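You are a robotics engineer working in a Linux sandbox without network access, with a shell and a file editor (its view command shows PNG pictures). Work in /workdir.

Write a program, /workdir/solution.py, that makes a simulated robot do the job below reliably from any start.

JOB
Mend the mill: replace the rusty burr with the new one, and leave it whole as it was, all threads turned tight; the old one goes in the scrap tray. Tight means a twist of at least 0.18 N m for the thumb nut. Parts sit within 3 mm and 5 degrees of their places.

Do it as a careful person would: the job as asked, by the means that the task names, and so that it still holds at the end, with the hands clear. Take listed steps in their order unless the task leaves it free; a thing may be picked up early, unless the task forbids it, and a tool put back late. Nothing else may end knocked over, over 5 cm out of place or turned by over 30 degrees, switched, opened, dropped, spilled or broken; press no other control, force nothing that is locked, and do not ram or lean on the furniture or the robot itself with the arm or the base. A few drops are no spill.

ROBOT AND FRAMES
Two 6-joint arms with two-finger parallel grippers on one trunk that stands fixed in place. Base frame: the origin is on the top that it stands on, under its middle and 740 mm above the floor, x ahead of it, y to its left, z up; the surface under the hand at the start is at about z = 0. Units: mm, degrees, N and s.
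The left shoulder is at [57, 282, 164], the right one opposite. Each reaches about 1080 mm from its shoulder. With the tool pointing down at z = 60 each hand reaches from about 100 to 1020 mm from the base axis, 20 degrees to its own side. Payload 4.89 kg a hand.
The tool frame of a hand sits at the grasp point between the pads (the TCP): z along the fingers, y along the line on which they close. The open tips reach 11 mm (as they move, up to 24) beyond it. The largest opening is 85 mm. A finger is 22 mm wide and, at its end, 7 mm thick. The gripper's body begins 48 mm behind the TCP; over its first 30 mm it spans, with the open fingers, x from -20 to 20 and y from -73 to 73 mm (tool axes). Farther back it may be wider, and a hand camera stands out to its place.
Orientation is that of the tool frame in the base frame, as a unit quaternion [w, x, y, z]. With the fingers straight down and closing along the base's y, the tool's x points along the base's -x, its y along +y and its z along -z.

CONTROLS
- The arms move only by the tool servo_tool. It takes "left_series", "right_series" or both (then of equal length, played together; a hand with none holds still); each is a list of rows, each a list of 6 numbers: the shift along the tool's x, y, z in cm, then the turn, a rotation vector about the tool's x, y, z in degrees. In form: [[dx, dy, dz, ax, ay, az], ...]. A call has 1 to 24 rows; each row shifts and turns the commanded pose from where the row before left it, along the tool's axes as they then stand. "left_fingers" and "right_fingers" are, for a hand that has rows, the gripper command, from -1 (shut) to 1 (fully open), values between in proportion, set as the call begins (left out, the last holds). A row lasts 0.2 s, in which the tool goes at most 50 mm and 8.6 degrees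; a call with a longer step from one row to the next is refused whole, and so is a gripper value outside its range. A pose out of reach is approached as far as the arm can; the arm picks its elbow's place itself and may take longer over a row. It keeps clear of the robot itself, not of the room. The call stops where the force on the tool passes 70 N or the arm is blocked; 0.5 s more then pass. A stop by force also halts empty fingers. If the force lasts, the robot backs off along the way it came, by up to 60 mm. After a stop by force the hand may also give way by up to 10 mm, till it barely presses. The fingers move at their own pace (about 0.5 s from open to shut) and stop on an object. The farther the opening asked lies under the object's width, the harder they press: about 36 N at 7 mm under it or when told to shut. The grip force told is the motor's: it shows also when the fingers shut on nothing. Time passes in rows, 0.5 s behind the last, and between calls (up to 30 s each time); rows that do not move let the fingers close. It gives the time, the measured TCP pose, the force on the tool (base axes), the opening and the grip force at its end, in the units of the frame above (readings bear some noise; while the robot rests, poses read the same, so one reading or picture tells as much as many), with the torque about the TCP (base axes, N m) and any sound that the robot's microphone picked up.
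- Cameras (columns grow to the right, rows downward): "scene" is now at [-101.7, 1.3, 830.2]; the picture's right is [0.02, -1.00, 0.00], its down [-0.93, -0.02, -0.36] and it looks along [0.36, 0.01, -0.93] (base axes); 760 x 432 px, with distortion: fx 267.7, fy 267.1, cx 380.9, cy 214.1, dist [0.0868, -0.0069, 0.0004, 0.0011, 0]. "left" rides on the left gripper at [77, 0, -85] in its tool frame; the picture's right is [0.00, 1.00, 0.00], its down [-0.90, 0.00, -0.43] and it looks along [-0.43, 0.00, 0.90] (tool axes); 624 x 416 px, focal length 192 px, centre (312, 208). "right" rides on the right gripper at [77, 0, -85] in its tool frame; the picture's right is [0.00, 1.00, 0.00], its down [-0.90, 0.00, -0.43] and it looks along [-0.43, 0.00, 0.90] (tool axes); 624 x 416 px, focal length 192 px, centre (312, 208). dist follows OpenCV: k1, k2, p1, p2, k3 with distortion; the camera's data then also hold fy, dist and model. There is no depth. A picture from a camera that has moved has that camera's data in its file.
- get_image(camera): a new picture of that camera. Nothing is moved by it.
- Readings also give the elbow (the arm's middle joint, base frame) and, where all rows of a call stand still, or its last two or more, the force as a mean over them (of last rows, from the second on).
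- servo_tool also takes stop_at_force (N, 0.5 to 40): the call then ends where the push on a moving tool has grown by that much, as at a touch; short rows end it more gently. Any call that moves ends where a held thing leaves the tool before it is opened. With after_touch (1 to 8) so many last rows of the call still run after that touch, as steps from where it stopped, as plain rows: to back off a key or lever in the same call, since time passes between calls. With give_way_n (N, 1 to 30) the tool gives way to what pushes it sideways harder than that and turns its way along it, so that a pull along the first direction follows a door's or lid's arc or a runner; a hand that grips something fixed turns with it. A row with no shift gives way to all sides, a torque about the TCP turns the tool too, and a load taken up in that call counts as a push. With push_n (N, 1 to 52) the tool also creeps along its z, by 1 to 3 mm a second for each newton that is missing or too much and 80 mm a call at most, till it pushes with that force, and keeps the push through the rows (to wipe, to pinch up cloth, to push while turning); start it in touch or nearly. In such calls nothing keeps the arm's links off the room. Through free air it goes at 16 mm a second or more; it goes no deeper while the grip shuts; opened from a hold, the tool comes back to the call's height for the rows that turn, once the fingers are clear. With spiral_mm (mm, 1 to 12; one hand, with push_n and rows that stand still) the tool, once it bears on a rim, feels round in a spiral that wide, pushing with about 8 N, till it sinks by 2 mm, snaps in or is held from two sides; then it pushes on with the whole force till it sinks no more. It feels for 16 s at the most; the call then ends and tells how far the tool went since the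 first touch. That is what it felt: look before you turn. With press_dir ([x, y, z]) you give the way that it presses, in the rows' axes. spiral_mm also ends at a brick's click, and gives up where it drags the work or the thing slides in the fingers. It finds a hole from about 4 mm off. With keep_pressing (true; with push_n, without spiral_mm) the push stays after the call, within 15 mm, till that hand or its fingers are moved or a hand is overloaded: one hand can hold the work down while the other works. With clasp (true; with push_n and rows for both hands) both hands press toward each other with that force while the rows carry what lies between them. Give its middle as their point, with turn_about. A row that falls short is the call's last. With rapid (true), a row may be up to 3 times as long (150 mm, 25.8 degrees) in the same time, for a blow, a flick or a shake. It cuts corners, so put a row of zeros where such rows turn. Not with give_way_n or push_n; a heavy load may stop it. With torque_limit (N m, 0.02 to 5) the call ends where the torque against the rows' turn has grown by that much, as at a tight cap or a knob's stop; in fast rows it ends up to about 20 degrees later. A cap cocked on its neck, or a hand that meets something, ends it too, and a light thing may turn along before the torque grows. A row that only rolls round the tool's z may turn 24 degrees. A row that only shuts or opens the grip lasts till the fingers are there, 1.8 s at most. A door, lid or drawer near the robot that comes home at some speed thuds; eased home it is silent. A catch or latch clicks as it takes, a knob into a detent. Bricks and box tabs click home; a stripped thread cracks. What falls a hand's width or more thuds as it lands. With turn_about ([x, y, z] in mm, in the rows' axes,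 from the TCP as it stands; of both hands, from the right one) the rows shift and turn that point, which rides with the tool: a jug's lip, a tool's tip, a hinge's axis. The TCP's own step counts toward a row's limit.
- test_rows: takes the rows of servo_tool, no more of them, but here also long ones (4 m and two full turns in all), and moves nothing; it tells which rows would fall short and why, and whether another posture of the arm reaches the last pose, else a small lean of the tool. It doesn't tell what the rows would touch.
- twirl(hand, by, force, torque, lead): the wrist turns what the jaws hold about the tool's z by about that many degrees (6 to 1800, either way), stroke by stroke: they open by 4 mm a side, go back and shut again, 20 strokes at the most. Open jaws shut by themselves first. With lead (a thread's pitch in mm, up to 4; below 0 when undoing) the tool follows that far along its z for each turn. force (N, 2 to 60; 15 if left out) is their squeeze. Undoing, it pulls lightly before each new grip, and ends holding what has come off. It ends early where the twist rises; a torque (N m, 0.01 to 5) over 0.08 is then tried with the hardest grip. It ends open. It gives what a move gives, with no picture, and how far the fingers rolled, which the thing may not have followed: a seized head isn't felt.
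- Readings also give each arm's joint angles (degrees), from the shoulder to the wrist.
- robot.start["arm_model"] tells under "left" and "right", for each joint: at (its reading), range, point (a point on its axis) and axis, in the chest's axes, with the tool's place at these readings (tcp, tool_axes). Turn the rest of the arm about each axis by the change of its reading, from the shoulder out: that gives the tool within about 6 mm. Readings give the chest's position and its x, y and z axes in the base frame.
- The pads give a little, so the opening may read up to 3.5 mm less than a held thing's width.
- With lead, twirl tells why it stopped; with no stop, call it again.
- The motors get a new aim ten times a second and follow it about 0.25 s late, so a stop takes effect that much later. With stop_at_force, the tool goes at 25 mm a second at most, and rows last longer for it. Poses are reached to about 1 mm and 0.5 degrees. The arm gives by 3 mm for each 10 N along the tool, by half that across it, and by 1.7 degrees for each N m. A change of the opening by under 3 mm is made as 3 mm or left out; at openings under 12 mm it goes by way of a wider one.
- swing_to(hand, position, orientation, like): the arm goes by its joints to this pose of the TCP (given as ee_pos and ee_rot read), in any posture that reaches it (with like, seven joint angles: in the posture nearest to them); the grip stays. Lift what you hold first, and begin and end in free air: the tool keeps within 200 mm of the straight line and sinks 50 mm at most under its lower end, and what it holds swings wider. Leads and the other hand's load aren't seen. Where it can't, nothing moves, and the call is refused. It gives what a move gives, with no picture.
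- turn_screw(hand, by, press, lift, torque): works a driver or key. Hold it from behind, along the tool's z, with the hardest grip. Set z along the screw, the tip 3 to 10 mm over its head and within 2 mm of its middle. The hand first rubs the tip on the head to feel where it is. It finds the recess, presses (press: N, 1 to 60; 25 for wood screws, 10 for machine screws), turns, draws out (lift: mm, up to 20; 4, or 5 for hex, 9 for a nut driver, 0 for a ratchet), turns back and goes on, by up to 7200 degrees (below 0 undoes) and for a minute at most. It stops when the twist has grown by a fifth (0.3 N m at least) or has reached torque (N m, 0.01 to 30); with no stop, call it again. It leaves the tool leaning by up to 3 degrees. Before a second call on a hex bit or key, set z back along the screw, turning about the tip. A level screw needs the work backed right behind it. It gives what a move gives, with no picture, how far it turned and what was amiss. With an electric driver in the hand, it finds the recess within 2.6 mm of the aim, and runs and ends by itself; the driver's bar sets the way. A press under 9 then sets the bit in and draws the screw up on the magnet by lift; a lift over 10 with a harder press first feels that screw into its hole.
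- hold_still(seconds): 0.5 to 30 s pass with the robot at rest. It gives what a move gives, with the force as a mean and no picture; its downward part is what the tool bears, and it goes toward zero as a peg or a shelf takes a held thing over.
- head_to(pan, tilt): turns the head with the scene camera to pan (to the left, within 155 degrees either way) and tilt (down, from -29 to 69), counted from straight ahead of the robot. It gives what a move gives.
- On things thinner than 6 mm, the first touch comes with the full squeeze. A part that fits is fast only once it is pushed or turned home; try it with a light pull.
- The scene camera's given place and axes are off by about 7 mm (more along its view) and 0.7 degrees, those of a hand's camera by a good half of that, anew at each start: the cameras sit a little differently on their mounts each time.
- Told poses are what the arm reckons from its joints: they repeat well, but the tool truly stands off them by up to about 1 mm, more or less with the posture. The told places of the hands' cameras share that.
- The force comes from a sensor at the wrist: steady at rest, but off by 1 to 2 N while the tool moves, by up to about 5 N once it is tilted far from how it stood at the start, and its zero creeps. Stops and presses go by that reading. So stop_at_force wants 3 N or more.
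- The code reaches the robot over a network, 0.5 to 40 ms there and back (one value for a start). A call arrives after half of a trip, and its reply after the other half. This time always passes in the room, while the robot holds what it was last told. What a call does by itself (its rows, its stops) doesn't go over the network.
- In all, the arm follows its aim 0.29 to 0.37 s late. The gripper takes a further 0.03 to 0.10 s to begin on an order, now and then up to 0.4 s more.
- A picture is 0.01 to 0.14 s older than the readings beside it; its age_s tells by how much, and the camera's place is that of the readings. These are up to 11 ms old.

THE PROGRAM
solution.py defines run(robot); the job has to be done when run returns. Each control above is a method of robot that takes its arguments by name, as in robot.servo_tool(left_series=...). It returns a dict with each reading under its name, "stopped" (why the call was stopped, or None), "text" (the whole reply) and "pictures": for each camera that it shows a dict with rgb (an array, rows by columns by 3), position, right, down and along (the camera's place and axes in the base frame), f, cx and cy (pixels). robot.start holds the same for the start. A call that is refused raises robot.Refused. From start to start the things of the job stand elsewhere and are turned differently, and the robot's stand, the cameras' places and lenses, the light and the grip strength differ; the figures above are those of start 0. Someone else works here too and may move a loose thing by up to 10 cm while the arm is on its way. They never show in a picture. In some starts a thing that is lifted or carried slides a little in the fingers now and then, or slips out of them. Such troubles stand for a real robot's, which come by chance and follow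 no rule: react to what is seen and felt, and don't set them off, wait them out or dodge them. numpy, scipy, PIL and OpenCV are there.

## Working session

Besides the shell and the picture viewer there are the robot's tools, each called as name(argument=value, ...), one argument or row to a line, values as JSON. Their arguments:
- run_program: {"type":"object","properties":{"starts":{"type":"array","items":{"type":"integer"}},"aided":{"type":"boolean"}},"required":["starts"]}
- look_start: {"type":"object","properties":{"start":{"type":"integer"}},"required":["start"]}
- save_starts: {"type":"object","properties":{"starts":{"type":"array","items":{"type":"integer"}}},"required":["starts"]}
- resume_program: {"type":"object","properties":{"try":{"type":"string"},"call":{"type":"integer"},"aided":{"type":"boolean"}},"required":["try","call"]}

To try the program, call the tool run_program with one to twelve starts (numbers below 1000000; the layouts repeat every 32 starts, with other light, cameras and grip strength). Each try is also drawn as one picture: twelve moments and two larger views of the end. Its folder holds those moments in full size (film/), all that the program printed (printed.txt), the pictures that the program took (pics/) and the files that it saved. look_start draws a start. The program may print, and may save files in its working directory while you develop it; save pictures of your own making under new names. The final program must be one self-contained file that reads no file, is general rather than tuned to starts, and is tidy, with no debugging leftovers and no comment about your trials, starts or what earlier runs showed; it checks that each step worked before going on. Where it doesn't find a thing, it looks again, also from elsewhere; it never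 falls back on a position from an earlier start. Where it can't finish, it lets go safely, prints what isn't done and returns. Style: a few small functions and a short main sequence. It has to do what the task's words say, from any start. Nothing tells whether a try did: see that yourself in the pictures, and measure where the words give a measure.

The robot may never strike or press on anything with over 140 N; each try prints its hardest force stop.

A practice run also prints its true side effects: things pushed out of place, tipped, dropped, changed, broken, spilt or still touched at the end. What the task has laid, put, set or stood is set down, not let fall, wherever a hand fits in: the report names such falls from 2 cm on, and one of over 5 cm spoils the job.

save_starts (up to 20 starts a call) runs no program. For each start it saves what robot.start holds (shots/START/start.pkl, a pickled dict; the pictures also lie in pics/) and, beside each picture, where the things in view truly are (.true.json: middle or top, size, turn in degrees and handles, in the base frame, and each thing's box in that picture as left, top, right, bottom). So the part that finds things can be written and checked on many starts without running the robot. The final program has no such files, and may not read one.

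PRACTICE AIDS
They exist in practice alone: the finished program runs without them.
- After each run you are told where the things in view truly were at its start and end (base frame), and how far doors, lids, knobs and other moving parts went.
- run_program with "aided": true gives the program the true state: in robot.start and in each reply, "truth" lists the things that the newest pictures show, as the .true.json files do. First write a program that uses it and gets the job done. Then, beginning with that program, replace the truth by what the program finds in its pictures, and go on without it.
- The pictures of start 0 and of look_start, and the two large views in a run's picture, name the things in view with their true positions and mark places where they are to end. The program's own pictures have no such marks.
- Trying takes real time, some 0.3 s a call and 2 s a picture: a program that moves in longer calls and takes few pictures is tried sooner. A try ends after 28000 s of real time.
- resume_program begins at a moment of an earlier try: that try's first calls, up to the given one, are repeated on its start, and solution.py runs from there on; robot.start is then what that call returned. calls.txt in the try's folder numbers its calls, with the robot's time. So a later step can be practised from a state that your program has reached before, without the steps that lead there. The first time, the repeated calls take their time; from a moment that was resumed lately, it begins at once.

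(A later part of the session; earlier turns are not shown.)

run_program(
  starts=[100,101,102,103,104,105,106,107,108,109,110,111],
  aided=false,
)

```text
start 100: the program ran to its end; ended at 725 s after 389 calls; force stops 0; side effects: none; picture: runs/036_start100/film.png
truly, at the start (base frame, mm): mill body middle [210.0, 41.0, 58.0], turned -76.0 degrees; new burr middle [232.0, -178.0, 31.0], turned -113.0 degrees; cone shaft middle [210.0, 40.0, 113.0], turned -76.0 degrees; red hopper middle [210.0, 41.0, 121.0], turned -76.0 degrees; mill crank middle [219.0, 3.0, 164.0], turned -76.0 degrees; thumb nut middle [194.0, 105.0, 114.0], turned -76.0 degrees; thumb nut middle [226.0, -23.0, 114.0], turned -76.0 degrees; rusty burr middle [210.0, 41.0, 89.0], turned -76.0 degrees; scrap tray top [259.0, 241.0, 4.0], turned 178.0 degrees; leaflet middle [468.0, 158.0, 133.0], turned -83.0 degrees; scrap tray middle [259.0, 241.0, 14.0], turned 178.0 degrees; maple block middle [232.0, -178.0, 10.0], turned -113.0 degrees
truly, at the end (base frame, mm): mill body middle [210.0, 40.0, 58.0], turned -76.0 degrees; new burr middle [209.0, 41.0, 89.0], turned -166.0 degrees; cone shaft middle [210.0, 40.0, 113.0], turned -75.0 degrees; red hopper middle [210.0, 40.0, 121.0], turned -75.0 degrees; mill crank middle [220.0, 2.0, 163.0], turned -75.0 degrees; thumb nut middle [194.0, 104.0, 114.0], turned -78.0 degrees; thumb nut middle [225.0, -24.0, 114.0], turned 7.0 degrees; rusty burr middle [262.0, 252.0, 15.0], turned -92.0 degrees; scrap tray top [259.0, 243.0, 4.0], turned 177.0 degrees; leaflet middle [468.0, 158.0, 133.0], turned -83.0 degrees; scrap tray middle [259.0, 243.0, 14.0], turned 177.0 degrees; maple block middle [232.0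, -178.0, 10.0], turned -113.0 degrees
The mill is mended.

start 101: the program ran to its end; ended at 774 s after 409 calls; force stops 0; side effects: none; picture: runs/036_start101/film.png
truly, at the start (base frame, mm): mill body middle [189.0, 51.0, 58.0], turned -114.0 degrees; new burr middle [215.0, -133.0, 31.0], turned -89.0 degrees; cone shaft middle [189.0, 51.0, 113.0], turned -114.0 degrees; red hopper middle [189.0, 51.0, 121.0], turned -114.0 degrees; mill crank middle [173.0, 15.0, 164.0], turned -114.0 degrees; thumb nut middle [215.0, 112.0, 114.0], turned -114.0 degrees; thumb nut middle [162.0, -9.0, 114.0], turned -114.0 degrees; rusty burr middle [189.0, 51.0, 89.0], turned -114.0 degrees; scrap tray top [214.0, 286.0, 4.0], turned -64.0 degrees; leaflet middle [482.0, 79.0, 133.0], turned -108.0 degrees; scrap tray middle [214.0, 286.0, 14.0], turned -64.0 degrees
truly, at the end (base frame, mm): mill body middle [189.0, 50.0, 58.0], turned -114.0 degrees; new burr middle [189.0, 50.0, 89.0], turned -23.0 degrees; cone shaft middle [189.0, 50.0, 113.0], turned -114.0 degrees; red hopper middle [189.0, 51.0, 121.0], turned -113.0 degrees; mill crank middle [173.0, 15.0, 164.0], turned -114.0 degrees; thumb nut middle [215.0, 111.0, 114.0], turned -178.0 degrees; thumb nut middle [163.0, -10.0, 114.0], turned -70.0 degrees; rusty burr middle [203.0, 282.0, 15.0], turned 25.0 degrees; scrap tray top [214.0, 286.0, 4.0], turned -64.0 degrees; maple block middle [215.0, -133.0, 10.0], turned -89.0 degrees; leaflet middle [482.0, 79.0, 133.0], turned -108.0 degrees; scrap tray middle [214.0, 286.0, 14.0], turned -64.0 degrees
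The mill is mended.

start 102: the program ran to its end; ended at 732 s after 387 calls; force stops 0; side effects: none; picture: runs/036_start102/film.png
truly, at the start (base frame, mm): mill body middle [202.0, 131.0, 58.0], turned -90.0 degrees; new burr middle [193.0, -76.0, 31.0], turned -92.0 degrees; cone shaft middle [202.0, 131.0, 113.0], turned -90.0 degrees; red hopper middle [202.0, 131.0, 121.0], turned -90.0 degrees; mill crank middle [202.0, 92.0, 164.0], turned -90.0 degrees; thumb nut middle [202.0, 197.0, 114.0], turned -90.0 degrees; thumb nut middle [202.0, 65.0, 114.0], turned -90.0 degrees; rusty burr middle [202.0, 131.0, 89.0], turned -90.0 degrees; scrap tray top [257.0, 336.0, 4.0], turned 85.0 degrees; leaflet middle [444.0, 200.0, 133.0], turned -90.0 degrees; scrap tray middle [257.0, 336.0, 14.0], turned 85.0 degrees
truly, at the end (base frame, mm): mill body middle [202.0, 131.0, 58.0], turned -90.0 degrees; new burr middle [202.0, 131.0, 89.0], turned 0.0 degrees; cone shaft middle [202.0, 131.0, 113.0], turned -90.0 degrees; red hopper middle [202.0, 131.0, 121.0], turned -90.0 degrees; mill crank middle [202.0, 92.0, 164.0], turned -90.0 degrees; thumb nut middle [201.0, 197.0, 114.0], turned -17.0 degrees; thumb nut middle [202.0, 65.0, 114.0], turned -31.0 degrees; rusty burr middle [247.0, 339.0, 15.0], turned -6.0 degrees; scrap tray top [256.0, 336.0, 4.0], turned 85.0 degrees; leaflet middle [444.0, 200.0, 133.0], turned -90.0 degrees; maple block middle [193.0, -76.0, 10.0], turned -92.0 degrees; scrap tray middle [256.0, 336.0, 14.0], turned 85.0 degrees
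The mill is mended.

start 103: the program ran to its end; ended at 808 s after 401 calls; force stops 0; side effects: none; picture: runs/036_start103/film.png
truly, at the start (base frame, mm): mill body middle [152.0, 44.0, 58.0], turned -103.0 degrees; new burr middle [276.0, -167.0, 31.0], turned -84.0 degrees; cone shaft middle [152.0, 44.0, 113.0], turned -103.0 degrees; red hopper middle [152.0, 44.0, 121.0], turned -103.0 degrees; mill crank middle [143.0, 6.0, 164.0], turned -103.0 degrees; thumb nut middle [167.0, 109.0, 114.0], turned -103.0 degrees; thumb nut middle [137.0, -20.0, 114.0], turned -103.0 degrees; rusty burr middle [152.0, 44.0, 89.0], turned -103.0 degrees; scrap tray top [228.0, 319.0, 4.0], turned -58.0 degrees; leaflet middle [469.0, 111.0, 133.0], turned -97.0 degrees; scrap tray middle [228.0, 319.0, 14.0], turned -58.0 degrees
truly, at the end (base frame, mm): mill body middle [150.0, 42.0, 58.0], turned -104.0 degrees; new burr middle [150.0, 43.0, 89.0], turned -104.0 degrees; cone shaft middle [150.0, 42.0, 113.0], turned -104.0 degrees; red hopper middle [151.0, 42.0, 121.0], turned -104.0 degrees; mill crank middle [141.0, 5.0, 164.0], turned -104.0 degrees; thumb nut middle [167.0, 106.0, 114.0], turned -47.0 degrees; thumb nut middle [134.0, -22.0, 114.0], turned -124.0 degrees; rusty burr middle [239.0, 327.0, 15.0], turned -149.0 degrees; scrap tray top [229.0, 319.0, 4.0], turned -57.0 degrees; maple block middle [276.0, -167.0, 10.0], turned -84.0 degrees; leaflet middle [469.0, 111.0, 133.0], turned -97.0 degrees; scrap tray middle [229.0, 319.0, 14.0], turned -57.0 degrees
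The mill is mended.

start 104: the program ran to its end; ended at 811 s after 404 calls; force stops 0; side effects: none; picture: runs/036_start104/film.png
truly, at the start (base frame, mm): mill body middle [272.0, 157.0, 58.0], turned -91.0 degrees; new burr middle [202.0, -129.0, 31.0], turned -103.0 degrees; cone shaft middle [272.0, 157.0, 113.0], turned -91.0 degrees; red hopper middle [272.0, 157.0, 121.0], turned -91.0 degrees; mill crank middle [272.0, 118.0, 164.0], turned -91.0 degrees; thumb nut middle [274.0, 223.0, 114.0], turned -91.0 degrees; thumb nut middle [271.0, 91.0, 114.0], turned -91.0 degrees; rusty burr middle [272.0, 157.0, 89.0], turned -91.0 degrees; scrap tray top [274.0, 372.0, 4.0], turned -69.0 degrees; leaflet middle [491.0, 116.0, 133.0], turned -96.0 degrees; scrap tray middle [274.0, 372.0, 14.0], turned -69.0 degrees
truly, at the end (base frame, mm): mill body middle [272.0, 157.0, 58.0], turned -91.0 degrees; new burr middle [272.0, 157.0, 89.0], turned 178.0 degrees; cone shaft middle [272.0, 157.0, 113.0], turned -91.0 degrees; red hopper middle [272.0, 157.0, 121.0], turned -91.0 degrees; mill crank middle [271.0, 118.0, 164.0], turned -91.0 degrees; thumb nut middle [274.0, 223.0, 114.0], turned -140.0 degrees; thumb nut middle [271.0, 91.0, 114.0], turned -17.0 degrees; rusty burr middle [268.0, 369.0, 15.0], turned 22.0 degrees; scrap tray top [274.0, 372.0, 4.0], turned -69.0 degrees; leaflet middle [491.0, 116.0, 133.0], turned -96.0 degrees; scrap tray middle [274.0, 372.0, 14.0], turned -69.0 degrees; maple block middle [202.0, -129.0, 10.0], turned -103.0 degrees
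The mill is mended.

start 105: the program ran to its end; ended at 871 s after 448 calls; force stops 0; side effects: none; picture: runs/036_start105/film.png
truly, at the start (base frame, mm): mill body middle [182.0, 84.0, 58.0], turned -116.0 degrees; new burr middle [231.0, -142.0, 31.0], turned -100.0 degrees; cone shaft middle [182.0, 84.0, 113.0], turned -116.0 degrees; red hopper middle [182.0, 84.0, 121.0], turned -116.0 degrees; mill crank middle [165.0, 49.0, 164.0], turned -116.0 degrees; thumb nut middle [211.0, 144.0, 114.0], turned -116.0 degrees; thumb nut middle [153.0, 25.0, 114.0], turned -116.0 degrees; rusty burr middle [182.0, 84.0, 89.0], turned -116.0 degrees; scrap tray top [207.0, 295.0, 4.0], turned -112.0 degrees; leaflet middle [446.0, 75.0, 133.0], turned -96.0 degrees
truly, at the end (base frame, mm): mill body middle [181.0, 84.0, 58.0], turned -116.0 degrees; new burr middle [181.0, 84.0, 89.0], turned 154.0 degrees; cone shaft middle [181.0, 84.0, 113.0], turned -116.0 degrees; red hopper middle [181.0, 84.0, 121.0], turned -116.0 degrees; mill crank middle [164.0, 49.0, 164.0], turned -116.0 degrees; thumb nut middle [210.0, 143.0, 114.0], turned 110.0 degrees; thumb nut middle [152.0, 25.0, 114.0], turned -146.0 degrees; rusty burr middle [205.0, 297.0, 15.0], turned -19.0 degrees; scrap tray top [207.0, 295.0, 4.0], turned -112.0 degrees; leaflet middle [446.0, 75.0, 133.0], turned -96.0 degrees; scrap tray middle [207.0, 295.0, 14.0], turned -112.0 degrees; maple block middle [231.0, -142.0, 10.0], turned -100.0 degrees
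The mill is mended.

start 106: the program ran to its end; ended at 851 s after 450 calls; force stops 0; side effects: none; picture: runs/036_start106/film.png
truly, at the start (base frame, mm): mill body middle [184.0, 81.0, 58.0], turned -78.0 degrees; new burr middle [225.0, -129.0, 31.0], turned -115.0 degrees; cone shaft middle [184.0, 80.0, 113.0], turned -78.0 degrees; red hopper middle [184.0, 81.0, 121.0], turned -78.0 degrees; mill crank middle [192.0, 42.0, 164.0], turned -78.0 degrees; thumb nut middle [170.0, 145.0, 114.0], turned -78.0 degrees; thumb nut middle [198.0, 16.0, 114.0], turned -78.0 degrees; rusty burr middle [184.0, 81.0, 89.0], turned -78.0 degrees; scrap tray top [232.0, 285.0, 4.0], turned -83.0 degrees; leaflet middle [435.0, -21.0, 133.0], turned -98.0 degrees; maple block middle [225.0, -129.0, 10.0], turned -115.0 degrees
truly, at the end (base frame, mm): mill body middle [183.0, 80.0, 58.0], turned -78.0 degrees; new burr middle [183.0, 80.0, 89.0], turned 12.0 degrees; cone shaft middle [183.0, 80.0, 113.0], turned -77.0 degrees; red hopper middle [182.0, 80.0, 121.0], turned -78.0 degrees; mill crank middle [191.0, 42.0, 163.0], turned -77.0 degrees; thumb nut middle [169.0, 144.0, 114.0], turned -8.0 degrees; thumb nut middle [197.0, 15.0, 114.0], turned -131.0 degrees; rusty burr middle [222.0, 285.0, 15.0], turned 6.0 degrees; scrap tray top [230.0, 285.0, 4.0], turned -83.0 degrees; leaflet middle [435.0, -21.0, 133.0], turned -98.0 degrees; scrap tray middle [230.0, 285.0, 14.0], turned -83.0 degrees; maple block middle [225.0, -129.0, 10.0], turned -115.0 degrees
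Trying again: the rusty burr slipped out of the fingers.
The mill is mended.

start 107: the program ran to its end; ended at 783 s after 403 calls; force stops 0; side effects: none; picture: runs/036_start107/film.png
truly, at the start (base frame, mm): mill body middle [170.0, 30.0, 58.0], turned -108.0 degrees; new burr middle [141.0, -170.0, 31.0], turned -110.0 degrees; cone shaft middle [170.0, 30.0, 113.0], turned -108.0 degrees; red hopper middle [170.0, 30.0, 121.0], turned -108.0 degrees; mill crank middle [158.0, -7.0, 164.0], turned -108.0 degrees; thumb nut middle [191.0, 93.0, 114.0], turned -108.0 degrees; thumb nut middle [149.0, -33.0, 114.0], turned -108.0 degrees; rusty burr middle [170.0, 30.0, 89.0], turned -108.0 degrees; scrap tray top [169.0, 251.0, 4.0], turned -89.0 degrees; leaflet middle [440.0, 85.0, 133.0], turned -79.0 degrees; scrap tray middle [169.0, 251.0, 14.0], turned -89.0 degrees
truly, at the end (base frame, mm): mill body middle [170.0, 28.0, 58.0], turned -108.0 degrees; new burr middle [170.0, 28.0, 89.0], turned 161.0 degrees; cone shaft middle [171.0, 28.0, 113.0], turned -107.0 degrees; red hopper middle [171.0, 28.0, 121.0], turned -108.0 degrees; mill crank middle [159.0, -9.0, 163.0], turned -107.0 degrees; thumb nut middle [191.0, 91.0, 114.0], turned 149.0 degrees; thumb nut middle [150.0, -35.0, 114.0], turned -51.0 degrees; rusty burr middle [168.0, 250.0, 15.0], turned 0.0 degrees; scrap tray top [169.0, 251.0, 4.0], turned -89.0 degrees; leaflet middle [440.0, 85.0, 133.0], turned -79.0 degrees; maple block middle [141.0, -170.0, 10.0], turned -110.0 degrees; scrap tray middle [169.0, 251.0, 14.0], turned -89.0 degrees
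The mill is mended.

start 108: the program ran to its end; ended at 783 s after 414 calls; force stops 0; side effects: none; picture: runs/036_start108/film.png
truly, at the start (base frame, mm): mill body middle [268.0, 43.0, 58.0], turned -81.0 degrees; new burr middle [285.0, -165.0, 31.0], turned -93.0 degrees; cone shaft middle [268.0, 43.0, 113.0], turned -81.0 degrees; red hopper middle [268.0, 43.0, 121.0], turned -81.0 degrees; mill crank middle [274.0, 4.0, 164.0], turned -81.0 degrees; thumb nut middle [258.0, 108.0, 114.0], turned -81.0 degrees; thumb nut middle [278.0, -22.0, 114.0], turned -81.0 degrees; rusty burr middle [268.0, 43.0, 89.0], turned -81.0 degrees; scrap tray top [251.0, 299.0, 4.0], turned -108.0 degrees; leaflet middle [503.0, 160.0, 133.0], turned -104.0 degrees; scrap tray middle [251.0, 299.0, 14.0], turned -108.0 degrees; maple block middle [285.0, -165.0, 10.0], turned -93.0 degrees
truly, at the end (base frame, mm): mill body middle [267.0, 43.0, 58.0], turned -81.0 degrees; new burr middle [267.0, 43.0, 89.0], turned -81.0 degrees; cone shaft middle [267.0, 43.0, 113.0], turned -81.0 degrees; red hopper middle [267.0, 43.0, 121.0], turned -81.0 degrees; mill crank middle [273.0, 5.0, 164.0], turned -81.0 degrees; thumb nut middle [256.0, 108.0, 114.0], turned 173.0 degrees; thumb nut middle [277.0, -22.0, 114.0], turned -17.0 degrees; rusty burr middle [242.0, 303.0, 15.0], turned -19.0 degrees; scrap tray top [251.0, 299.0, 4.0], turned -108.0 degrees; leaflet middle [503.0, 160.0, 133.0], turned -104.0 degrees; maple block middle [285.0, -165.0, 10.0], turned -93.0 degrees; scrap tray middle [251.0, 299.0, 14.0], turned -108.0 degrees
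The mill is mended.

start 109: the program ran to its end; ended at 919 s after 477 calls; force stops 0; side effects: none; picture: runs/036_start109/film.png
truly, at the start (base frame, mm): mill body middle [170.0, 39.0, 58.0], turned -73.0 degrees; new burr middle [208.0, -198.0, 31.0], turned -74.0 degrees; cone shaft middle [171.0, 39.0, 113.0], turned -73.0 degrees; red hopper middle [170.0, 39.0, 121.0], turned -73.0 degrees; mill crank middle [182.0, 2.0, 164.0], turned -73.0 degrees; thumb nut middle [151.0, 102.0, 114.0], turned -73.0 degrees; thumb nut middle [190.0, -24.0, 114.0], turned -73.0 degrees; rusty burr middle [170.0, 39.0, 89.0], turned -73.0 degrees; scrap tray top [189.0, 244.0, 4.0], turned -71.0 degrees; leaflet middle [445.0, 142.0, 133.0], turned -72.0 degrees; press lever middle [375.0, -541.0, 19.0], turned -90.0 degrees; maple block middle [208.0, -198.0, 10.0], turned -74.0 degrees; hinge pin middle [232.0, -437.0, 21.0], turned -90.0 degrees; scrap tray middle [189.0, 244.0, 14.0], turned -71.0 degrees; pin rest middle [235.0, -465.0, 11.0], turned -90.0 degrees
truly, at the end (base frame, mm): mill body middle [170.0, 38.0, 58.0], turned -73.0 degrees; new burr middle [170.0, 38.0, 89.0], turned 106.0 degrees; cone shaft middle [170.0, 38.0, 113.0], turned -72.0 degrees; red hopper middle [170.0, 39.0, 121.0], turned -73.0 degrees; mill crank middle [182.0, 2.0, 164.0], turned -72.0 degrees; thumb nut middle [150.0, 101.0, 114.0], turned 51.0 degrees; thumb nut middle [189.0, -25.0, 114.0], turned 76.0 degrees; rusty burr middle [179.0, 244.0, 15.0], turned 19.0 degrees; scrap tray top [189.0, 244.0, 4.0], turned -71.0 degrees; scrap tray middle [189.0, 244.0, 14.0], turned -71.0 degrees; leaflet middle [445.0, 142.0, 133.0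], turned -72.0 degrees; maple block middle [208.0, -198.0, 10.0], turned -74.0 degrees
The mill is mended.

start 110: the program ran to its end; ended at 733 s after 390 calls; force stops 0; side effects: none; picture: runs/036_start110/film.png
truly, at the start (base frame, mm): mill body middle [258.0, 77.0, 58.0], turned -84.0 degrees; new burr middle [237.0, -152.0, 31.0], turned -117.0 degrees; cone shaft middle [258.0, 77.0, 113.0], turned -84.0 degrees; red hopper middle [258.0, 77.0, 121.0], turned -84.0 degrees; mill crank middle [262.0, 38.0, 164.0], turned -84.0 degrees; thumb nut middle [250.0, 143.0, 114.0], turned -84.0 degrees; thumb nut middle [265.0, 12.0, 114.0], turned -84.0 degrees; rusty burr middle [258.0, 77.0, 89.0], turned -84.0 degrees; scrap tray top [227.0, 271.0, 4.0], turned -78.0 degrees; leaflet middle [479.0, 30.0, 133.0], turned -89.0 degrees; grey drying tray middle [600.0, -230.0, 589.0], turned 0.0 degrees; maple block middle [237.0, -152.0, 10.0], turned -117.0 degrees; scrap tray middle [227.0, 271.0, 14.0], turned -78.0 degrees
truly, at the end (base frame, mm): mill body middle [257.0, 77.0, 58.0], turned -84.0 degrees; new burr middle [257.0, 78.0, 89.0], turned -174.0 degrees; cone shaft middle [257.0, 77.0, 113.0], turned -85.0 degrees; red hopper middle [257.0, 77.0, 121.0], turned -84.0 degrees; mill crank middle [261.0, 38.0, 164.0], turned -85.0 degrees; thumb nut middle [250.0, 143.0, 114.0], turned 2.0 degrees; thumb nut middle [264.0, 12.0, 114.0], turned -120.0 degrees; rusty burr middle [227.0, 273.0, 15.0], turned 13.0 degrees; scrap tray top [227.0, 271.0, 4.0], turned -78.0 degrees; leaflet middle [479.0, 30.0, 133.0], turned -89.0 degrees; scrap tray middle [227.0, 271.0, 14.0], turned -78.0 degrees; maple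 block middle [237.0, -152.0, 10.0], turned -117.0 degrees
The mill is mended.

start 111: the program ran to its end; ended at 835 s after 417 calls; force stops 0; side effects: none; picture: runs/036_start111/film.png
truly, at the start (base frame, mm): mill body middle [274.0, 66.0, 58.0], turned -94.0 degrees; new burr middle [233.0, -152.0, 31.0], turned -72.0 degrees; cone shaft middle [274.0, 66.0, 113.0], turned -94.0 degrees; red hopper middle [274.0, 66.0, 121.0], turned -94.0 degrees; mill crank middle [271.0, 27.0, 164.0], turned -94.0 degrees; thumb nut middle [279.0, 132.0, 114.0], turned -94.0 degrees; thumb nut middle [269.0, 0.0, 114.0], turned -94.0 degrees; rusty burr middle [274.0, 66.0, 89.0], turned -94.0 degrees; scrap tray top [287.0, 270.0, 4.0], turned -65.0 degrees; leaflet middle [525.0, 143.0, 133.0], turned -75.0 degrees; grey drying tray middle [600.0, -230.0, 589.0], turned 0.0 degrees; scrap tray middle [287.0, 270.0, 14.0], turned -65.0 degrees; maple block middle [233.0, -152.0, 10.0], turned -72.0 degrees
truly, at the end (base frame, mm): mill body middle [273.0, 66.0, 58.0], turned -95.0 degrees; new burr middle [273.0, 66.0, 89.0], turned -94.0 degrees; cone shaft middle [273.0, 65.0, 113.0], turned -94.0 degrees; red hopper middle [273.0, 66.0, 121.0], turned -95.0 degrees; mill crank middle [271.0, 27.0, 164.0], turned -94.0 degrees; thumb nut middle [279.0, 131.0, 114.0], turned -22.0 degrees; thumb nut middle [268.0, 0.0, 114.0], turned -22.0 degrees; rusty burr middle [278.0, 267.0, 15.0], turned 27.0 degrees; scrap tray top [286.0, 269.0, 4.0], turned -65.0 degrees; leaflet middle [525.0, 143.0, 133.0], turned -75.0 degrees; scrap tray middle [286.0, 269.0, 14.0], turned -65.0 degrees; maple block middle [233.0, -152.0, 10.0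], turned -72.0 degrees
The mill is mended.
```

View /workdir/runs/036_start106/film.png

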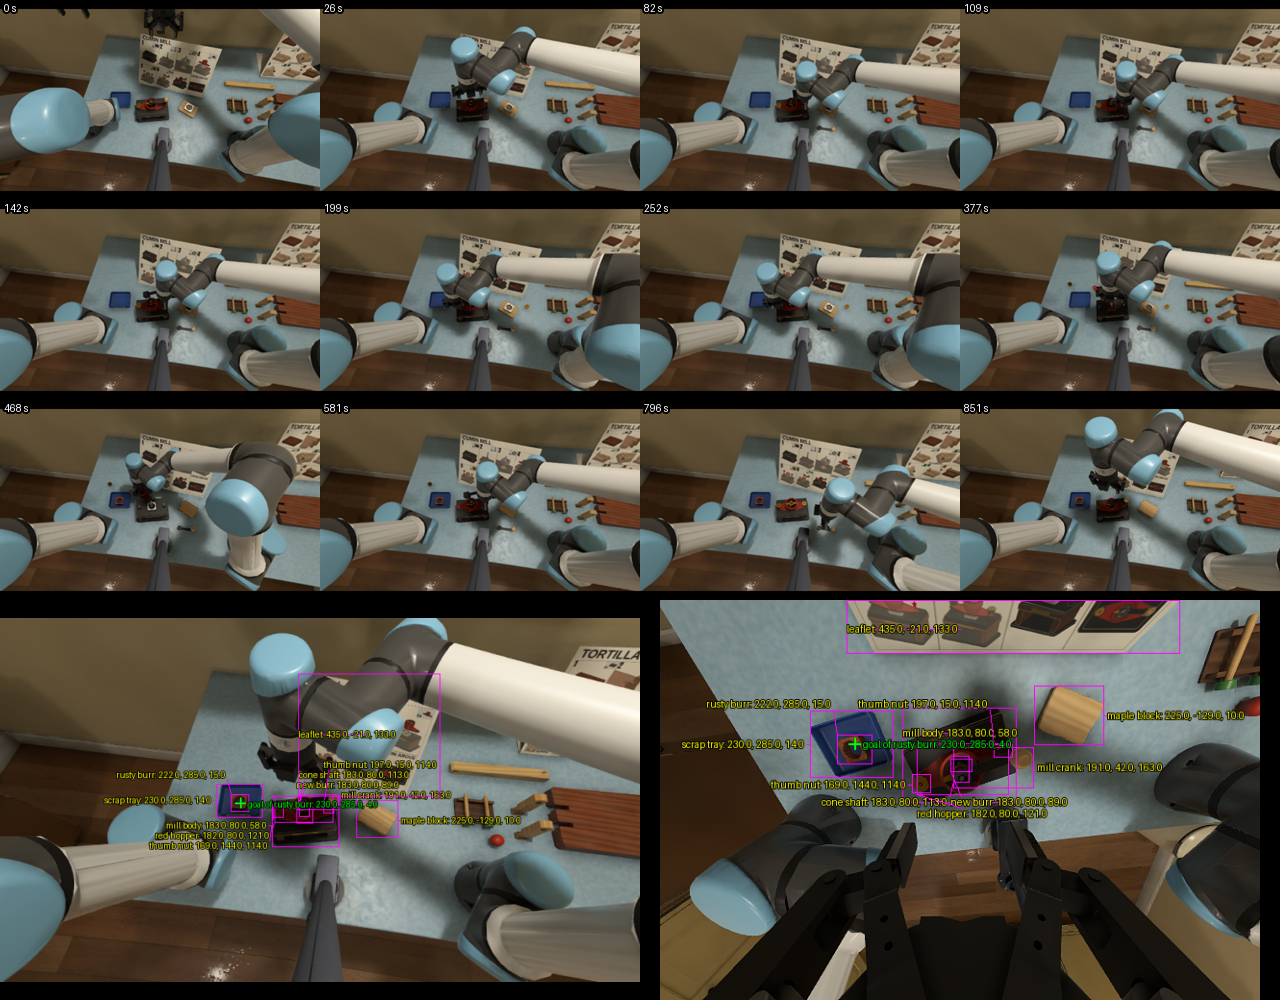

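```bash
cd /workdir; ls runs/036_start106 runs/036_start106/film; ls runs/036_start106/pics | tail -n 6; sed -n '1,6p;330,345p' runs/036_start106/calls.txt | cut -c1-260; cat runs/036_start106/printed.txt
```

```text
runs/036_start106:
calls.txt
film
film.png
pics
printed.txt
solution.py

runs/036_start106/film:
00_0s.png
01_26s.png
02_82s.png
03_109s.png
04_142s.png
05_199s.png
06_252s.png
07_377s.png
08_468s.png
09_581s.png
10_796s.png
11_851s.png
476_right.json
476_right.png
495_right.json
495_right.png
498_right.json
498_right.png
1 1.4 s servo_tool
2 3.4 s servo_tool
3 4.8 s servo_tool
4 7.0 s servo_tool
5 9.2 s servo_tool
6 9.2 s get_image
330 634.0 s servo_tool
331 635.5 s servo_tool
332 636.5 s servo_tool
333 638.1 s servo_tool
334 640.1 s servo_tool
335 641.2 s servo_tool
336 644.2 s servo_tool
337 645.5 s servo_tool
338 648.8 s servo_tool
339 650.0 s servo_tool
340 653.4 s servo_tool
341 654.6 s servo_tool
342 658.0 s servo_tool
343 659.2 s servo_tool
344 662.6 s servo_tool
345 663.8 s servo_tool
Trying again: the rusty burr slipped out of the fingers.
The mill is mended.
```

run_program(
  starts=[112,113,114,115,116,117,118,119,120,121,122,123],
  aided=false,
)

```text
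start 112: the program ran to its end; ended at 745 s after 385 calls; force stops 0; side effects: none; picture: runs/037_start112/film.png
truly, at the start (base frame, mm): mill body middle [169.0, 148.0, 58.0], turned -109.0 degrees; new burr middle [227.0, -122.0, 31.0], turned -74.0 degrees; cone shaft middle [169.0, 148.0, 113.0], turned -109.0 degrees; red hopper middle [169.0, 148.0, 121.0], turned -109.0 degrees; mill crank middle [157.0, 111.0, 164.0], turned -109.0 degrees; thumb nut middle [190.0, 211.0, 114.0], turned -109.0 degrees; thumb nut middle [148.0, 86.0, 114.0], turned -109.0 degrees; rusty burr middle [169.0, 148.0, 89.0], turned -109.0 degrees; scrap tray top [229.0, 366.0, 4.0], turned -76.0 degrees; leaflet middle [499.0, 138.0, 133.0], turned -83.0 degrees; scrap tray middle [229.0, 366.0, 14.0], turned -76.0 degrees
truly, at the end (base frame, mm): mill body middle [168.0, 148.0, 58.0], turned -108.0 degrees; new burr middle [168.0, 147.0, 89.0], turned -108.0 degrees; cone shaft middle [167.0, 148.0, 113.0], turned -108.0 degrees; red hopper middle [167.0, 148.0, 121.0], turned -108.0 degrees; mill crank middle [156.0, 111.0, 164.0], turned -108.0 degrees; thumb nut middle [188.0, 211.0, 114.0], turned -66.0 degrees; thumb nut middle [147.0, 85.0, 114.0], turned -153.0 degrees; rusty burr middle [217.0, 363.0, 15.0], turned 15.0 degrees; scrap tray top [229.0, 366.0, 4.0], turned -76.0 degrees; scrap tray middle [229.0, 366.0, 14.0], turned -76.0 degrees; leaflet middle [499.0, 138.0, 133.0], turned -83.0 degrees; maple block middle [227.0, -122.0, 10.0], turned -74.0 degrees
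The mill is mended.

start 113: the program ran to its end; ended at 798 s after 404 calls; force stops 0; side effects: none; picture: runs/037_start113/film.png
truly, at the start (base frame, mm): mill body middle [223.0, 47.0, 58.0], turned -79.0 degrees; new burr middle [283.0, -177.0, 31.0], turned -112.0 degrees; cone shaft middle [223.0, 47.0, 113.0], turned -79.0 degrees; red hopper middle [223.0, 47.0, 121.0], turned -79.0 degrees; mill crank middle [231.0, 9.0, 164.0], turned -79.0 degrees; thumb nut middle [210.0, 112.0, 114.0], turned -79.0 degrees; thumb nut middle [236.0, -17.0, 114.0], turned -79.0 degrees; rusty burr middle [223.0, 47.0, 89.0], turned -79.0 degrees; scrap tray top [207.0, 244.0, 4.0], turned -75.0 degrees; leaflet middle [495.0, 30.0, 133.0], turned -99.0 degrees; maple block middle [283.0, -177.0, 10.0], turned -112.0 degrees; scrap tray middle [207.0, 244.0, 14.0], turned -75.0 degrees
truly, at the end (base frame, mm): mill body middle [223.0, 48.0, 58.0], turned -79.0 degrees; new burr middle [223.0, 48.0, 89.0], turned -167.0 degrees; cone shaft middle [223.0, 47.0, 113.0], turned -78.0 degrees; red hopper middle [222.0, 47.0, 121.0], turned -78.0 degrees; mill crank middle [231.0, 9.0, 164.0], turned -78.0 degrees; thumb nut middle [209.0, 112.0, 114.0], turned 10.0 degrees; thumb nut middle [236.0, -17.0, 114.0], turned -36.0 degrees; rusty burr middle [197.0, 243.0, 15.0], turned 14.0 degrees; scrap tray top [207.0, 244.0, 4.0], turned -75.0 degrees; leaflet middle [495.0, 30.0, 133.0], turned -99.0 degrees; scrap tray middle [207.0, 244.0, 14.0], turned -75.0 degrees; maple block middle [283.0, -176.0, 10.0], turned -112.0 degrees
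The mill is mended.

start 114: the program ran to its end; ended at 792 s after 412 calls; force stops 0; side effects: none; picture: runs/037_start114/film.png
truly, at the start (base frame, mm): mill body middle [208.0, 7.0, 58.0], turned -65.0 degrees; new burr middle [282.0, -211.0, 31.0], turned -73.0 degrees; cone shaft middle [208.0, 6.0, 113.0], turned -65.0 degrees; red hopper middle [208.0, 7.0, 121.0], turned -65.0 degrees; mill crank middle [225.0, -29.0, 164.0], turned -65.0 degrees; thumb nut middle [180.0, 66.0, 114.0], turned -65.0 degrees; thumb nut middle [237.0, -53.0, 114.0], turned -65.0 degrees; rusty burr middle [208.0, 7.0, 89.0], turned -65.0 degrees; scrap tray top [288.0, 236.0, 4.0], turned -110.0 degrees; leaflet middle [498.0, 114.0, 133.0], turned -86.0 degrees; maple block middle [282.0, -211.0, 10.0], turned -73.0 degrees; scrap tray middle [288.0, 236.0, 14.0], turned -110.0 degrees
truly, at the end (base frame, mm): mill body middle [206.0, 3.0, 58.0], turned -65.0 degrees; new burr middle [207.0, 3.0, 89.0], turned -65.0 degrees; cone shaft middle [207.0, 3.0, 113.0], turned -63.0 degrees; red hopper middle [206.0, 3.0, 121.0], turned -65.0 degrees; mill crank middle [224.0, -32.0, 164.0], turned -63.0 degrees; thumb nut middle [178.0, 63.0, 114.0], turned 38.0 degrees; thumb nut middle [235.0, -57.0, 114.0], turned -53.0 degrees; rusty burr middle [277.0, 240.0, 15.0], turned -18.0 degrees; scrap tray top [287.0, 237.0, 4.0], turned -110.0 degrees; maple block middle [282.0, -211.0, 10.0], turned -73.0 degrees; leaflet middle [498.0, 114.0, 133.0], turned -86.0 degrees; scrap tray middle [287.0, 237.0, 14.0], turned -110.0 degrees
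The mill is mended.

start 115: the program ran to its end; ended at 945 s after 480 calls; force stops 0; side effects: none; picture: runs/037_start115/film.png
truly, at the start (base frame, mm): mill body middle [181.0, 202.0, 58.0], turned -106.0 degrees; new burr middle [190.0, -38.0, 31.0], turned -84.0 degrees; cone shaft middle [181.0, 202.0, 113.0], turned -106.0 degrees; red hopper middle [181.0, 202.0, 121.0], turned -106.0 degrees; mill crank middle [171.0, 165.0, 164.0], turned -106.0 degrees; thumb nut middle [199.0, 266.0, 114.0], turned -106.0 degrees; thumb nut middle [164.0, 139.0, 114.0], turned -106.0 degrees; rusty burr middle [181.0, 202.0, 89.0], turned -106.0 degrees; scrap tray top [239.0, 403.0, 4.0], turned -78.0 degrees; leaflet middle [424.0, 177.0, 133.0], turned -93.0 degrees; scrap tray middle [239.0, 403.0, 14.0], turned -78.0 degrees
truly, at the end (base frame, mm): mill body middle [181.0, 202.0, 58.0], turned -105.0 degrees; new burr middle [181.0, 202.0, 89.0], turned -104.0 degrees; cone shaft middle [181.0, 202.0, 113.0], turned -105.0 degrees; red hopper middle [181.0, 202.0, 121.0], turned -105.0 degrees; mill crank middle [171.0, 164.0, 164.0], turned -105.0 degrees; thumb nut middle [199.0, 266.0, 114.0], turned -50.0 degrees; thumb nut middle [164.0, 138.0, 114.0], turned -51.0 degrees; rusty burr middle [230.0, 401.0, 15.0], turned 14.0 degrees; scrap tray top [239.0, 403.0, 4.0], turned -78.0 degrees; leaflet middle [424.0, 177.0, 133.0], turned -93.0 degrees; scrap tray middle [239.0, 403.0, 14.0], turned -78.0 degrees; maple block middle [190.0, -38.0, 10.0], turned -84.0 degrees
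Trying again: the crank slipped out of the fingers.
The mill is mended.

start 116: the program ran to its end; ended at 731 s after 401 calls; force stops 0; side effects: none; picture: runs/037_start116/film.png
truly, at the start (base frame, mm): mill body middle [138.0, 86.0, 58.0], turned -82.0 degrees; new burr middle [199.0, -154.0, 31.0], turned -110.0 degrees; cone shaft middle [138.0, 86.0, 113.0], turned -82.0 degrees; red hopper middle [138.0, 86.0, 121.0], turned -82.0 degrees; mill crank middle [144.0, 47.0, 164.0], turned -82.0 degrees; thumb nut middle [129.0, 151.0, 114.0], turned -82.0 degrees; thumb nut middle [148.0, 20.0, 114.0], turned -82.0 degrees; rusty burr middle [138.0, 86.0, 89.0], turned -82.0 degrees; scrap tray top [207.0, 303.0, 4.0], turned -108.0 degrees; leaflet middle [420.0, 42.0, 133.0], turned -89.0 degrees; scrap tray middle [207.0, 303.0, 14.0], turned -108.0 degrees
truly, at the end (base frame, mm): mill body middle [138.0, 85.0, 58.0], turned -82.0 degrees; new burr middle [138.0, 85.0, 89.0], turned -171.0 degrees; cone shaft middle [138.0, 85.0, 113.0], turned -82.0 degrees; red hopper middle [137.0, 85.0, 121.0], turned -82.0 degrees; mill crank middle [143.0, 46.0, 164.0], turned -82.0 degrees; thumb nut middle [129.0, 150.0, 114.0], turned -55.0 degrees; thumb nut middle [147.0, 20.0, 114.0], turned -88.0 degrees; rusty burr middle [197.0, 307.0, 15.0], turned -18.0 degrees; scrap tray top [207.0, 303.0, 4.0], turned -108.0 degrees; leaflet middle [420.0, 42.0, 133.0], turned -89.0 degrees; scrap tray middle [207.0, 303.0, 14.0], turned -108.0 degrees; maple block middle [199.0, -154.0, 10.0], turned -110.0 degrees
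The mill is mended.

start 117: the program ran to its end; ended at 1307 s after 603 calls; force stops 1, the hardest at 70 N; side effects: none; picture: runs/037_start117/film.png
truly, at the start (base frame, mm): mill body middle [140.0, 88.0, 58.0], turned -77.0 degrees; new burr middle [197.0, -124.0, 31.0], turned -109.0 degrees; cone shaft middle [140.0, 88.0, 113.0], turned -77.0 degrees; red hopper middle [140.0, 88.0, 121.0], turned -77.0 degrees; mill crank middle [148.0, 50.0, 164.0], turned -77.0 degrees; thumb nut middle [125.0, 152.0, 114.0], turned -77.0 degrees; thumb nut middle [155.0, 24.0, 114.0], turned -77.0 degrees; rusty burr middle [140.0, 88.0, 89.0], turned -77.0 degrees; scrap tray top [216.0, 309.0, 4.0], turned -90.0 degrees; leaflet middle [387.0, -12.0, 133.0], turned -91.0 degrees; scrap tray middle [216.0, 309.0, 14.0], turned -90.0 degrees
truly, at the end (base frame, mm): mill body middle [139.0, 87.0, 58.0], turned -77.0 degrees; new burr middle [140.0, 87.0, 89.0], turned 14.0 degrees; cone shaft middle [139.0, 87.0, 113.0], turned -78.0 degrees; red hopper middle [140.0, 87.0, 121.0], turned -77.0 degrees; mill crank middle [147.0, 49.0, 164.0], turned -78.0 degrees; thumb nut middle [125.0, 152.0, 114.0], turned -111.0 degrees; thumb nut middle [154.0, 23.0, 114.0], turned -122.0 degrees; rusty burr middle [208.0, 312.0, 15.0], turned 0.0 degrees; scrap tray top [216.0, 309.0, 4.0], turned -90.0 degrees; leaflet middle [415.0, 3.0, 133.0], turned -85.0 degrees; maple block middle [197.0, -123.0, 10.0], turned -109.0 degrees; scrap tray middle [216.0, 309.0, 14.0], turned -90.0 degrees
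Trying again: the hand did not get to the place for the hopper.
Trying again: the new burr did not go home.
Trying again: the hopper slipped out of the fingers.
Trying again: the crank slipped out of the fingers.
The mill is mended.

start 118: the program ran to its end; ended at 749 s after 387 calls; force stops 0; side effects: none; picture: runs/037_start118/film.png
truly, at the start (base frame, mm): mill body middle [175.0, 51.0, 58.0], turned -76.0 degrees; new burr middle [202.0, -154.0, 31.0], turned -115.0 degrees; cone shaft middle [175.0, 50.0, 113.0], turned -76.0 degrees; red hopper middle [175.0, 51.0, 121.0], turned -76.0 degrees; mill crank middle [184.0, 13.0, 164.0], turned -76.0 degrees; thumb nut middle [159.0, 115.0, 114.0], turned -76.0 degrees; thumb nut middle [190.0, -14.0, 114.0], turned -76.0 degrees; rusty burr middle [175.0, 51.0, 89.0], turned -76.0 degrees; scrap tray top [245.0, 276.0, 4.0], turned -102.0 degrees; leaflet middle [474.0, 17.0, 133.0], turned -83.0 degrees; scrap tray middle [245.0, 276.0, 14.0], turned -102.0 degrees
truly, at the end (base frame, mm): mill body middle [173.0, 50.0, 58.0], turned -76.0 degrees; new burr middle [173.0, 50.0, 89.0], turned -165.0 degrees; cone shaft middle [173.0, 50.0, 113.0], turned -76.0 degrees; red hopper middle [173.0, 50.0, 121.0], turned -76.0 degrees; mill crank middle [183.0, 12.0, 163.0], turned -76.0 degrees; thumb nut middle [157.0, 114.0, 114.0], turned 46.0 degrees; thumb nut middle [189.0, -14.0, 114.0], turned 12.0 degrees; rusty burr middle [234.0, 275.0, 15.0], turned -12.0 degrees; scrap tray top [245.0, 276.0, 4.0], turned -102.0 degrees; maple block middle [202.0, -154.0, 10.0], turned -115.0 degrees; leaflet middle [474.0, 17.0, 133.0], turned -83.0 degrees; scrap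 tray middle [245.0, 276.0, 14.0], turned -102.0 degrees
The mill is mended.

start 119: the program ran to its end; ended at 757 s after 385 calls; force stops 0; side effects: none; picture: runs/037_start119/film.png
truly, at the start (base frame, mm): mill body middle [250.0, 30.0, 58.0], turned -101.0 degrees; new burr middle [196.0, -198.0, 31.0], turned -100.0 degrees; cone shaft middle [250.0, 29.0, 113.0], turned -101.0 degrees; red hopper middle [250.0, 30.0, 121.0], turned -101.0 degrees; mill crank middle [243.0, -9.0, 164.0], turned -101.0 degrees; thumb nut middle [263.0, 94.0, 114.0], turned -101.0 degrees; thumb nut middle [237.0, -35.0, 114.0], turned -101.0 degrees; rusty burr middle [250.0, 30.0, 89.0], turned -101.0 degrees; scrap tray top [192.0, 250.0, 4.0], turned -81.0 degrees; leaflet middle [456.0, -18.0, 133.0], turned -93.0 degrees; scrap tray middle [192.0, 250.0, 14.0], turned -81.0 degrees
truly, at the end (base frame, mm): mill body middle [249.0, 30.0, 58.0], turned -101.0 degrees; new burr middle [249.0, 29.0, 89.0], turned 170.0 degrees; cone shaft middle [249.0, 29.0, 113.0], turned -101.0 degrees; red hopper middle [249.0, 29.0, 121.0], turned -101.0 degrees; mill crank middle [242.0, -9.0, 164.0], turned -101.0 degrees; thumb nut middle [262.0, 94.0, 114.0], turned -35.0 degrees; thumb nut middle [237.0, -35.0, 114.0], turned 130.0 degrees; rusty burr middle [175.0, 248.0, 15.0], turned 8.0 degrees; scrap tray top [190.0, 249.0, 4.0], turned -81.0 degrees; leaflet middle [456.0, -18.0, 133.0], turned -93.0 degrees; scrap tray middle [190.0, 249.0, 14.0], turned -81.0 degrees; maple block middle [196.0, -198.0, 10.0], turned -100.0 degrees
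The mill is mended.

start 120: the program ran to its end; ended at 698 s after 369 calls; force stops 0; side effects: none; picture: runs/037_start120/film.png
truly, at the start (base frame, mm): mill body middle [169.0, 30.0, 58.0], turned -94.0 degrees; new burr middle [266.0, -175.0, 31.0], turned -56.0 degrees; cone shaft middle [169.0, 30.0, 113.0], turned -94.0 degrees; red hopper middle [169.0, 30.0, 121.0], turned -94.0 degrees; mill crank middle [166.0, -9.0, 164.0], turned -94.0 degrees; thumb nut middle [173.0, 96.0, 114.0], turned -94.0 degrees; thumb nut middle [164.0, -36.0, 114.0], turned -94.0 degrees; rusty burr middle [169.0, 30.0, 89.0], turned -94.0 degrees; scrap tray top [266.0, 222.0, 4.0], turned -93.0 degrees; leaflet middle [493.0, 44.0, 133.0], turned -84.0 degrees; maple block middle [266.0, -175.0, 10.0], turned -56.0 degrees; scrap tray middle [266.0, 222.0, 14.0], turned -93.0 degrees; hinge pin middle [282.0, -387.0, 21.0], turned -90.0 degrees
truly, at the end (base frame, mm): mill body middle [169.0, 29.0, 58.0], turned -94.0 degrees; new burr middle [168.0, 29.0, 89.0], turned -95.0 degrees; cone shaft middle [169.0, 28.0, 113.0], turned -95.0 degrees; red hopper middle [169.0, 29.0, 121.0], turned -94.0 degrees; mill crank middle [166.0, -10.0, 163.0], turned -95.0 degrees; thumb nut middle [173.0, 94.0, 114.0], turned 6.0 degrees; thumb nut middle [164.0, -37.0, 114.0], turned -80.0 degrees; rusty burr middle [263.0, 222.0, 15.0], turned -2.0 degrees; scrap tray top [266.0, 223.0, 4.0], turned -93.0 degrees; scrap tray middle [266.0, 223.0, 14.0], turned -93.0 degrees; maple block middle [266.0, -175.0, 10.0], turned -56.0 degrees; leaflet middle [493.0, 44.0, 133.0], turned -84.0 degrees
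The mill is mended.

start 121: the program ran to its end; ended at 743 s after 384 calls; force stops 0; side effects: none; picture: runs/037_start121/film.png
truly, at the start (base frame, mm): mill body middle [214.0, 100.0, 58.0], turned -107.0 degrees; new burr middle [286.0, -83.0, 31.0], turned -107.0 degrees; cone shaft middle [214.0, 100.0, 113.0], turned -107.0 degrees; red hopper middle [214.0, 100.0, 121.0], turned -107.0 degrees; mill crank middle [203.0, 63.0, 164.0], turned -107.0 degrees; thumb nut middle [234.0, 163.0, 114.0], turned -107.0 degrees; thumb nut middle [195.0, 37.0, 114.0], turned -107.0 degrees; rusty burr middle [214.0, 100.0, 89.0], turned -107.0 degrees; scrap tray top [231.0, 362.0, 4.0], turned -54.0 degrees; leaflet middle [486.0, 85.0, 133.0], turned -87.0 degrees; scrap tray middle [231.0, 362.0, 14.0], turned -54.0 degrees; maple block middle [286.0, -83.0, 10.0], turned -107.0 degrees
truly, at the end (base frame, mm): mill body middle [214.0, 100.0, 58.0], turned -107.0 degrees; new burr middle [215.0, 100.0, 89.0], turned -106.0 degrees; cone shaft middle [214.0, 99.0, 113.0], turned -107.0 degrees; red hopper middle [214.0, 100.0, 121.0], turned -107.0 degrees; mill crank middle [203.0, 62.0, 164.0], turned -107.0 degrees; thumb nut middle [234.0, 163.0, 114.0], turned -109.0 degrees; thumb nut middle [195.0, 37.0, 114.0], turned -78.0 degrees; rusty burr middle [238.0, 366.0, 15.0], turned -144.0 degrees; scrap tray top [232.0, 362.0, 4.0], turned -54.0 degrees; leaflet middle [486.0, 85.0, 133.0], turned -87.0 degrees; maple block middle [286.0, -83.0, 10.0], turned -107.0 degrees; scrap tray middle [232.0, 362.0, 14.0], turned -54.0 degrees
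The mill is mended.

start 122: the program ran to its end; ended at 867 s after 436 calls; force stops 0; side effects: none; picture: runs/037_start122/film.png
truly, at the start (base frame, mm): mill body middle [213.0, 59.0, 58.0], turned -88.0 degrees; new burr middle [212.0, -164.0, 31.0], turned -111.0 degrees; cone shaft middle [213.0, 58.0, 113.0], turned -88.0 degrees; red hopper middle [213.0, 59.0, 121.0], turned -88.0 degrees; mill crank middle [214.0, 20.0, 164.0], turned -88.0 degrees; thumb nut middle [211.0, 125.0, 114.0], turned -88.0 degrees; thumb nut middle [215.0, -7.0, 114.0], turned -88.0 degrees; rusty burr middle [213.0, 59.0, 89.0], turned -88.0 degrees; scrap tray top [222.0, 303.0, 4.0], turned -76.0 degrees; leaflet middle [460.0, 94.0, 133.0], turned -84.0 degrees; scrap tray middle [222.0, 303.0, 14.0], turned -76.0 degrees
truly, at the end (base frame, mm): mill body middle [213.0, 58.0, 58.0], turned -88.0 degrees; new burr middle [213.0, 58.0, 89.0], turned -178.0 degrees; cone shaft middle [212.0, 58.0, 113.0], turned -87.0 degrees; red hopper middle [212.0, 58.0, 121.0], turned -88.0 degrees; mill crank middle [214.0, 19.0, 163.0], turned -87.0 degrees; thumb nut middle [210.0, 124.0, 114.0], turned -103.0 degrees; thumb nut middle [215.0, -8.0, 114.0], turned 175.0 degrees; rusty burr middle [213.0, 298.0, 15.0], turned 13.0 degrees; scrap tray top [222.0, 302.0, 4.0], turned -76.0 degrees; leaflet middle [460.0, 94.0, 133.0], turned -84.0 degrees; maple block middle [212.0, -164.0, 10.0], turned -111.0 degrees; scrap tray middle [222.0, 302.0, 14.0], turned -76.0 degrees
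Trying again: the crank slipped out of the fingers.
Trying again: the crank slipped out of the fingers.
The mill is mended.

start 123: the program ran to its end; ended at 770 s after 402 calls; force stops 0; side effects: none; picture: runs/037_start123/film.png
truly, at the start (base frame, mm): mill body middle [149.0, 51.0, 58.0], turned -93.0 degrees; new burr middle [270.0, -161.0, 31.0], turned -76.0 degrees; cone shaft middle [149.0, 51.0, 113.0], turned -93.0 degrees; red hopper middle [149.0, 51.0, 121.0], turned -93.0 degrees; mill crank middle [147.0, 12.0, 164.0], turned -93.0 degrees; thumb nut middle [152.0, 117.0, 114.0], turned -93.0 degrees; thumb nut middle [145.0, -15.0, 114.0], turned -93.0 degrees; rusty burr middle [149.0, 51.0, 89.0], turned -93.0 degrees; scrap tray top [248.0, 234.0, 4.0], turned -2.0 degrees; leaflet middle [480.0, 97.0, 133.0], turned -104.0 degrees; maple block middle [270.0, -161.0, 10.0], turned -76.0 degrees
truly, at the end (base frame, mm): mill body middle [149.0, 51.0, 58.0], turned -93.0 degrees; new burr middle [148.0, 51.0, 89.0], turned -93.0 degrees; cone shaft middle [149.0, 50.0, 113.0], turned -92.0 degrees; red hopper middle [149.0, 50.0, 121.0], turned -93.0 degrees; mill crank middle [147.0, 11.0, 163.0], turned -92.0 degrees; thumb nut middle [153.0, 117.0, 114.0], turned -47.0 degrees; thumb nut middle [145.0, -15.0, 114.0], turned -52.0 degrees; rusty burr middle [248.0, 238.0, 15.0], turned -93.0 degrees; scrap tray top [248.0, 236.0, 4.0], turned -2.0 degrees; scrap tray middle [248.0, 236.0, 14.0], turned -2.0 degrees; maple block middle [270.0, -161.0, 10.0], turned -76.0 degrees; leaflet middle [480.0, 97.0, 133.0], turned -104.0 degrees
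The mill is mended.
```

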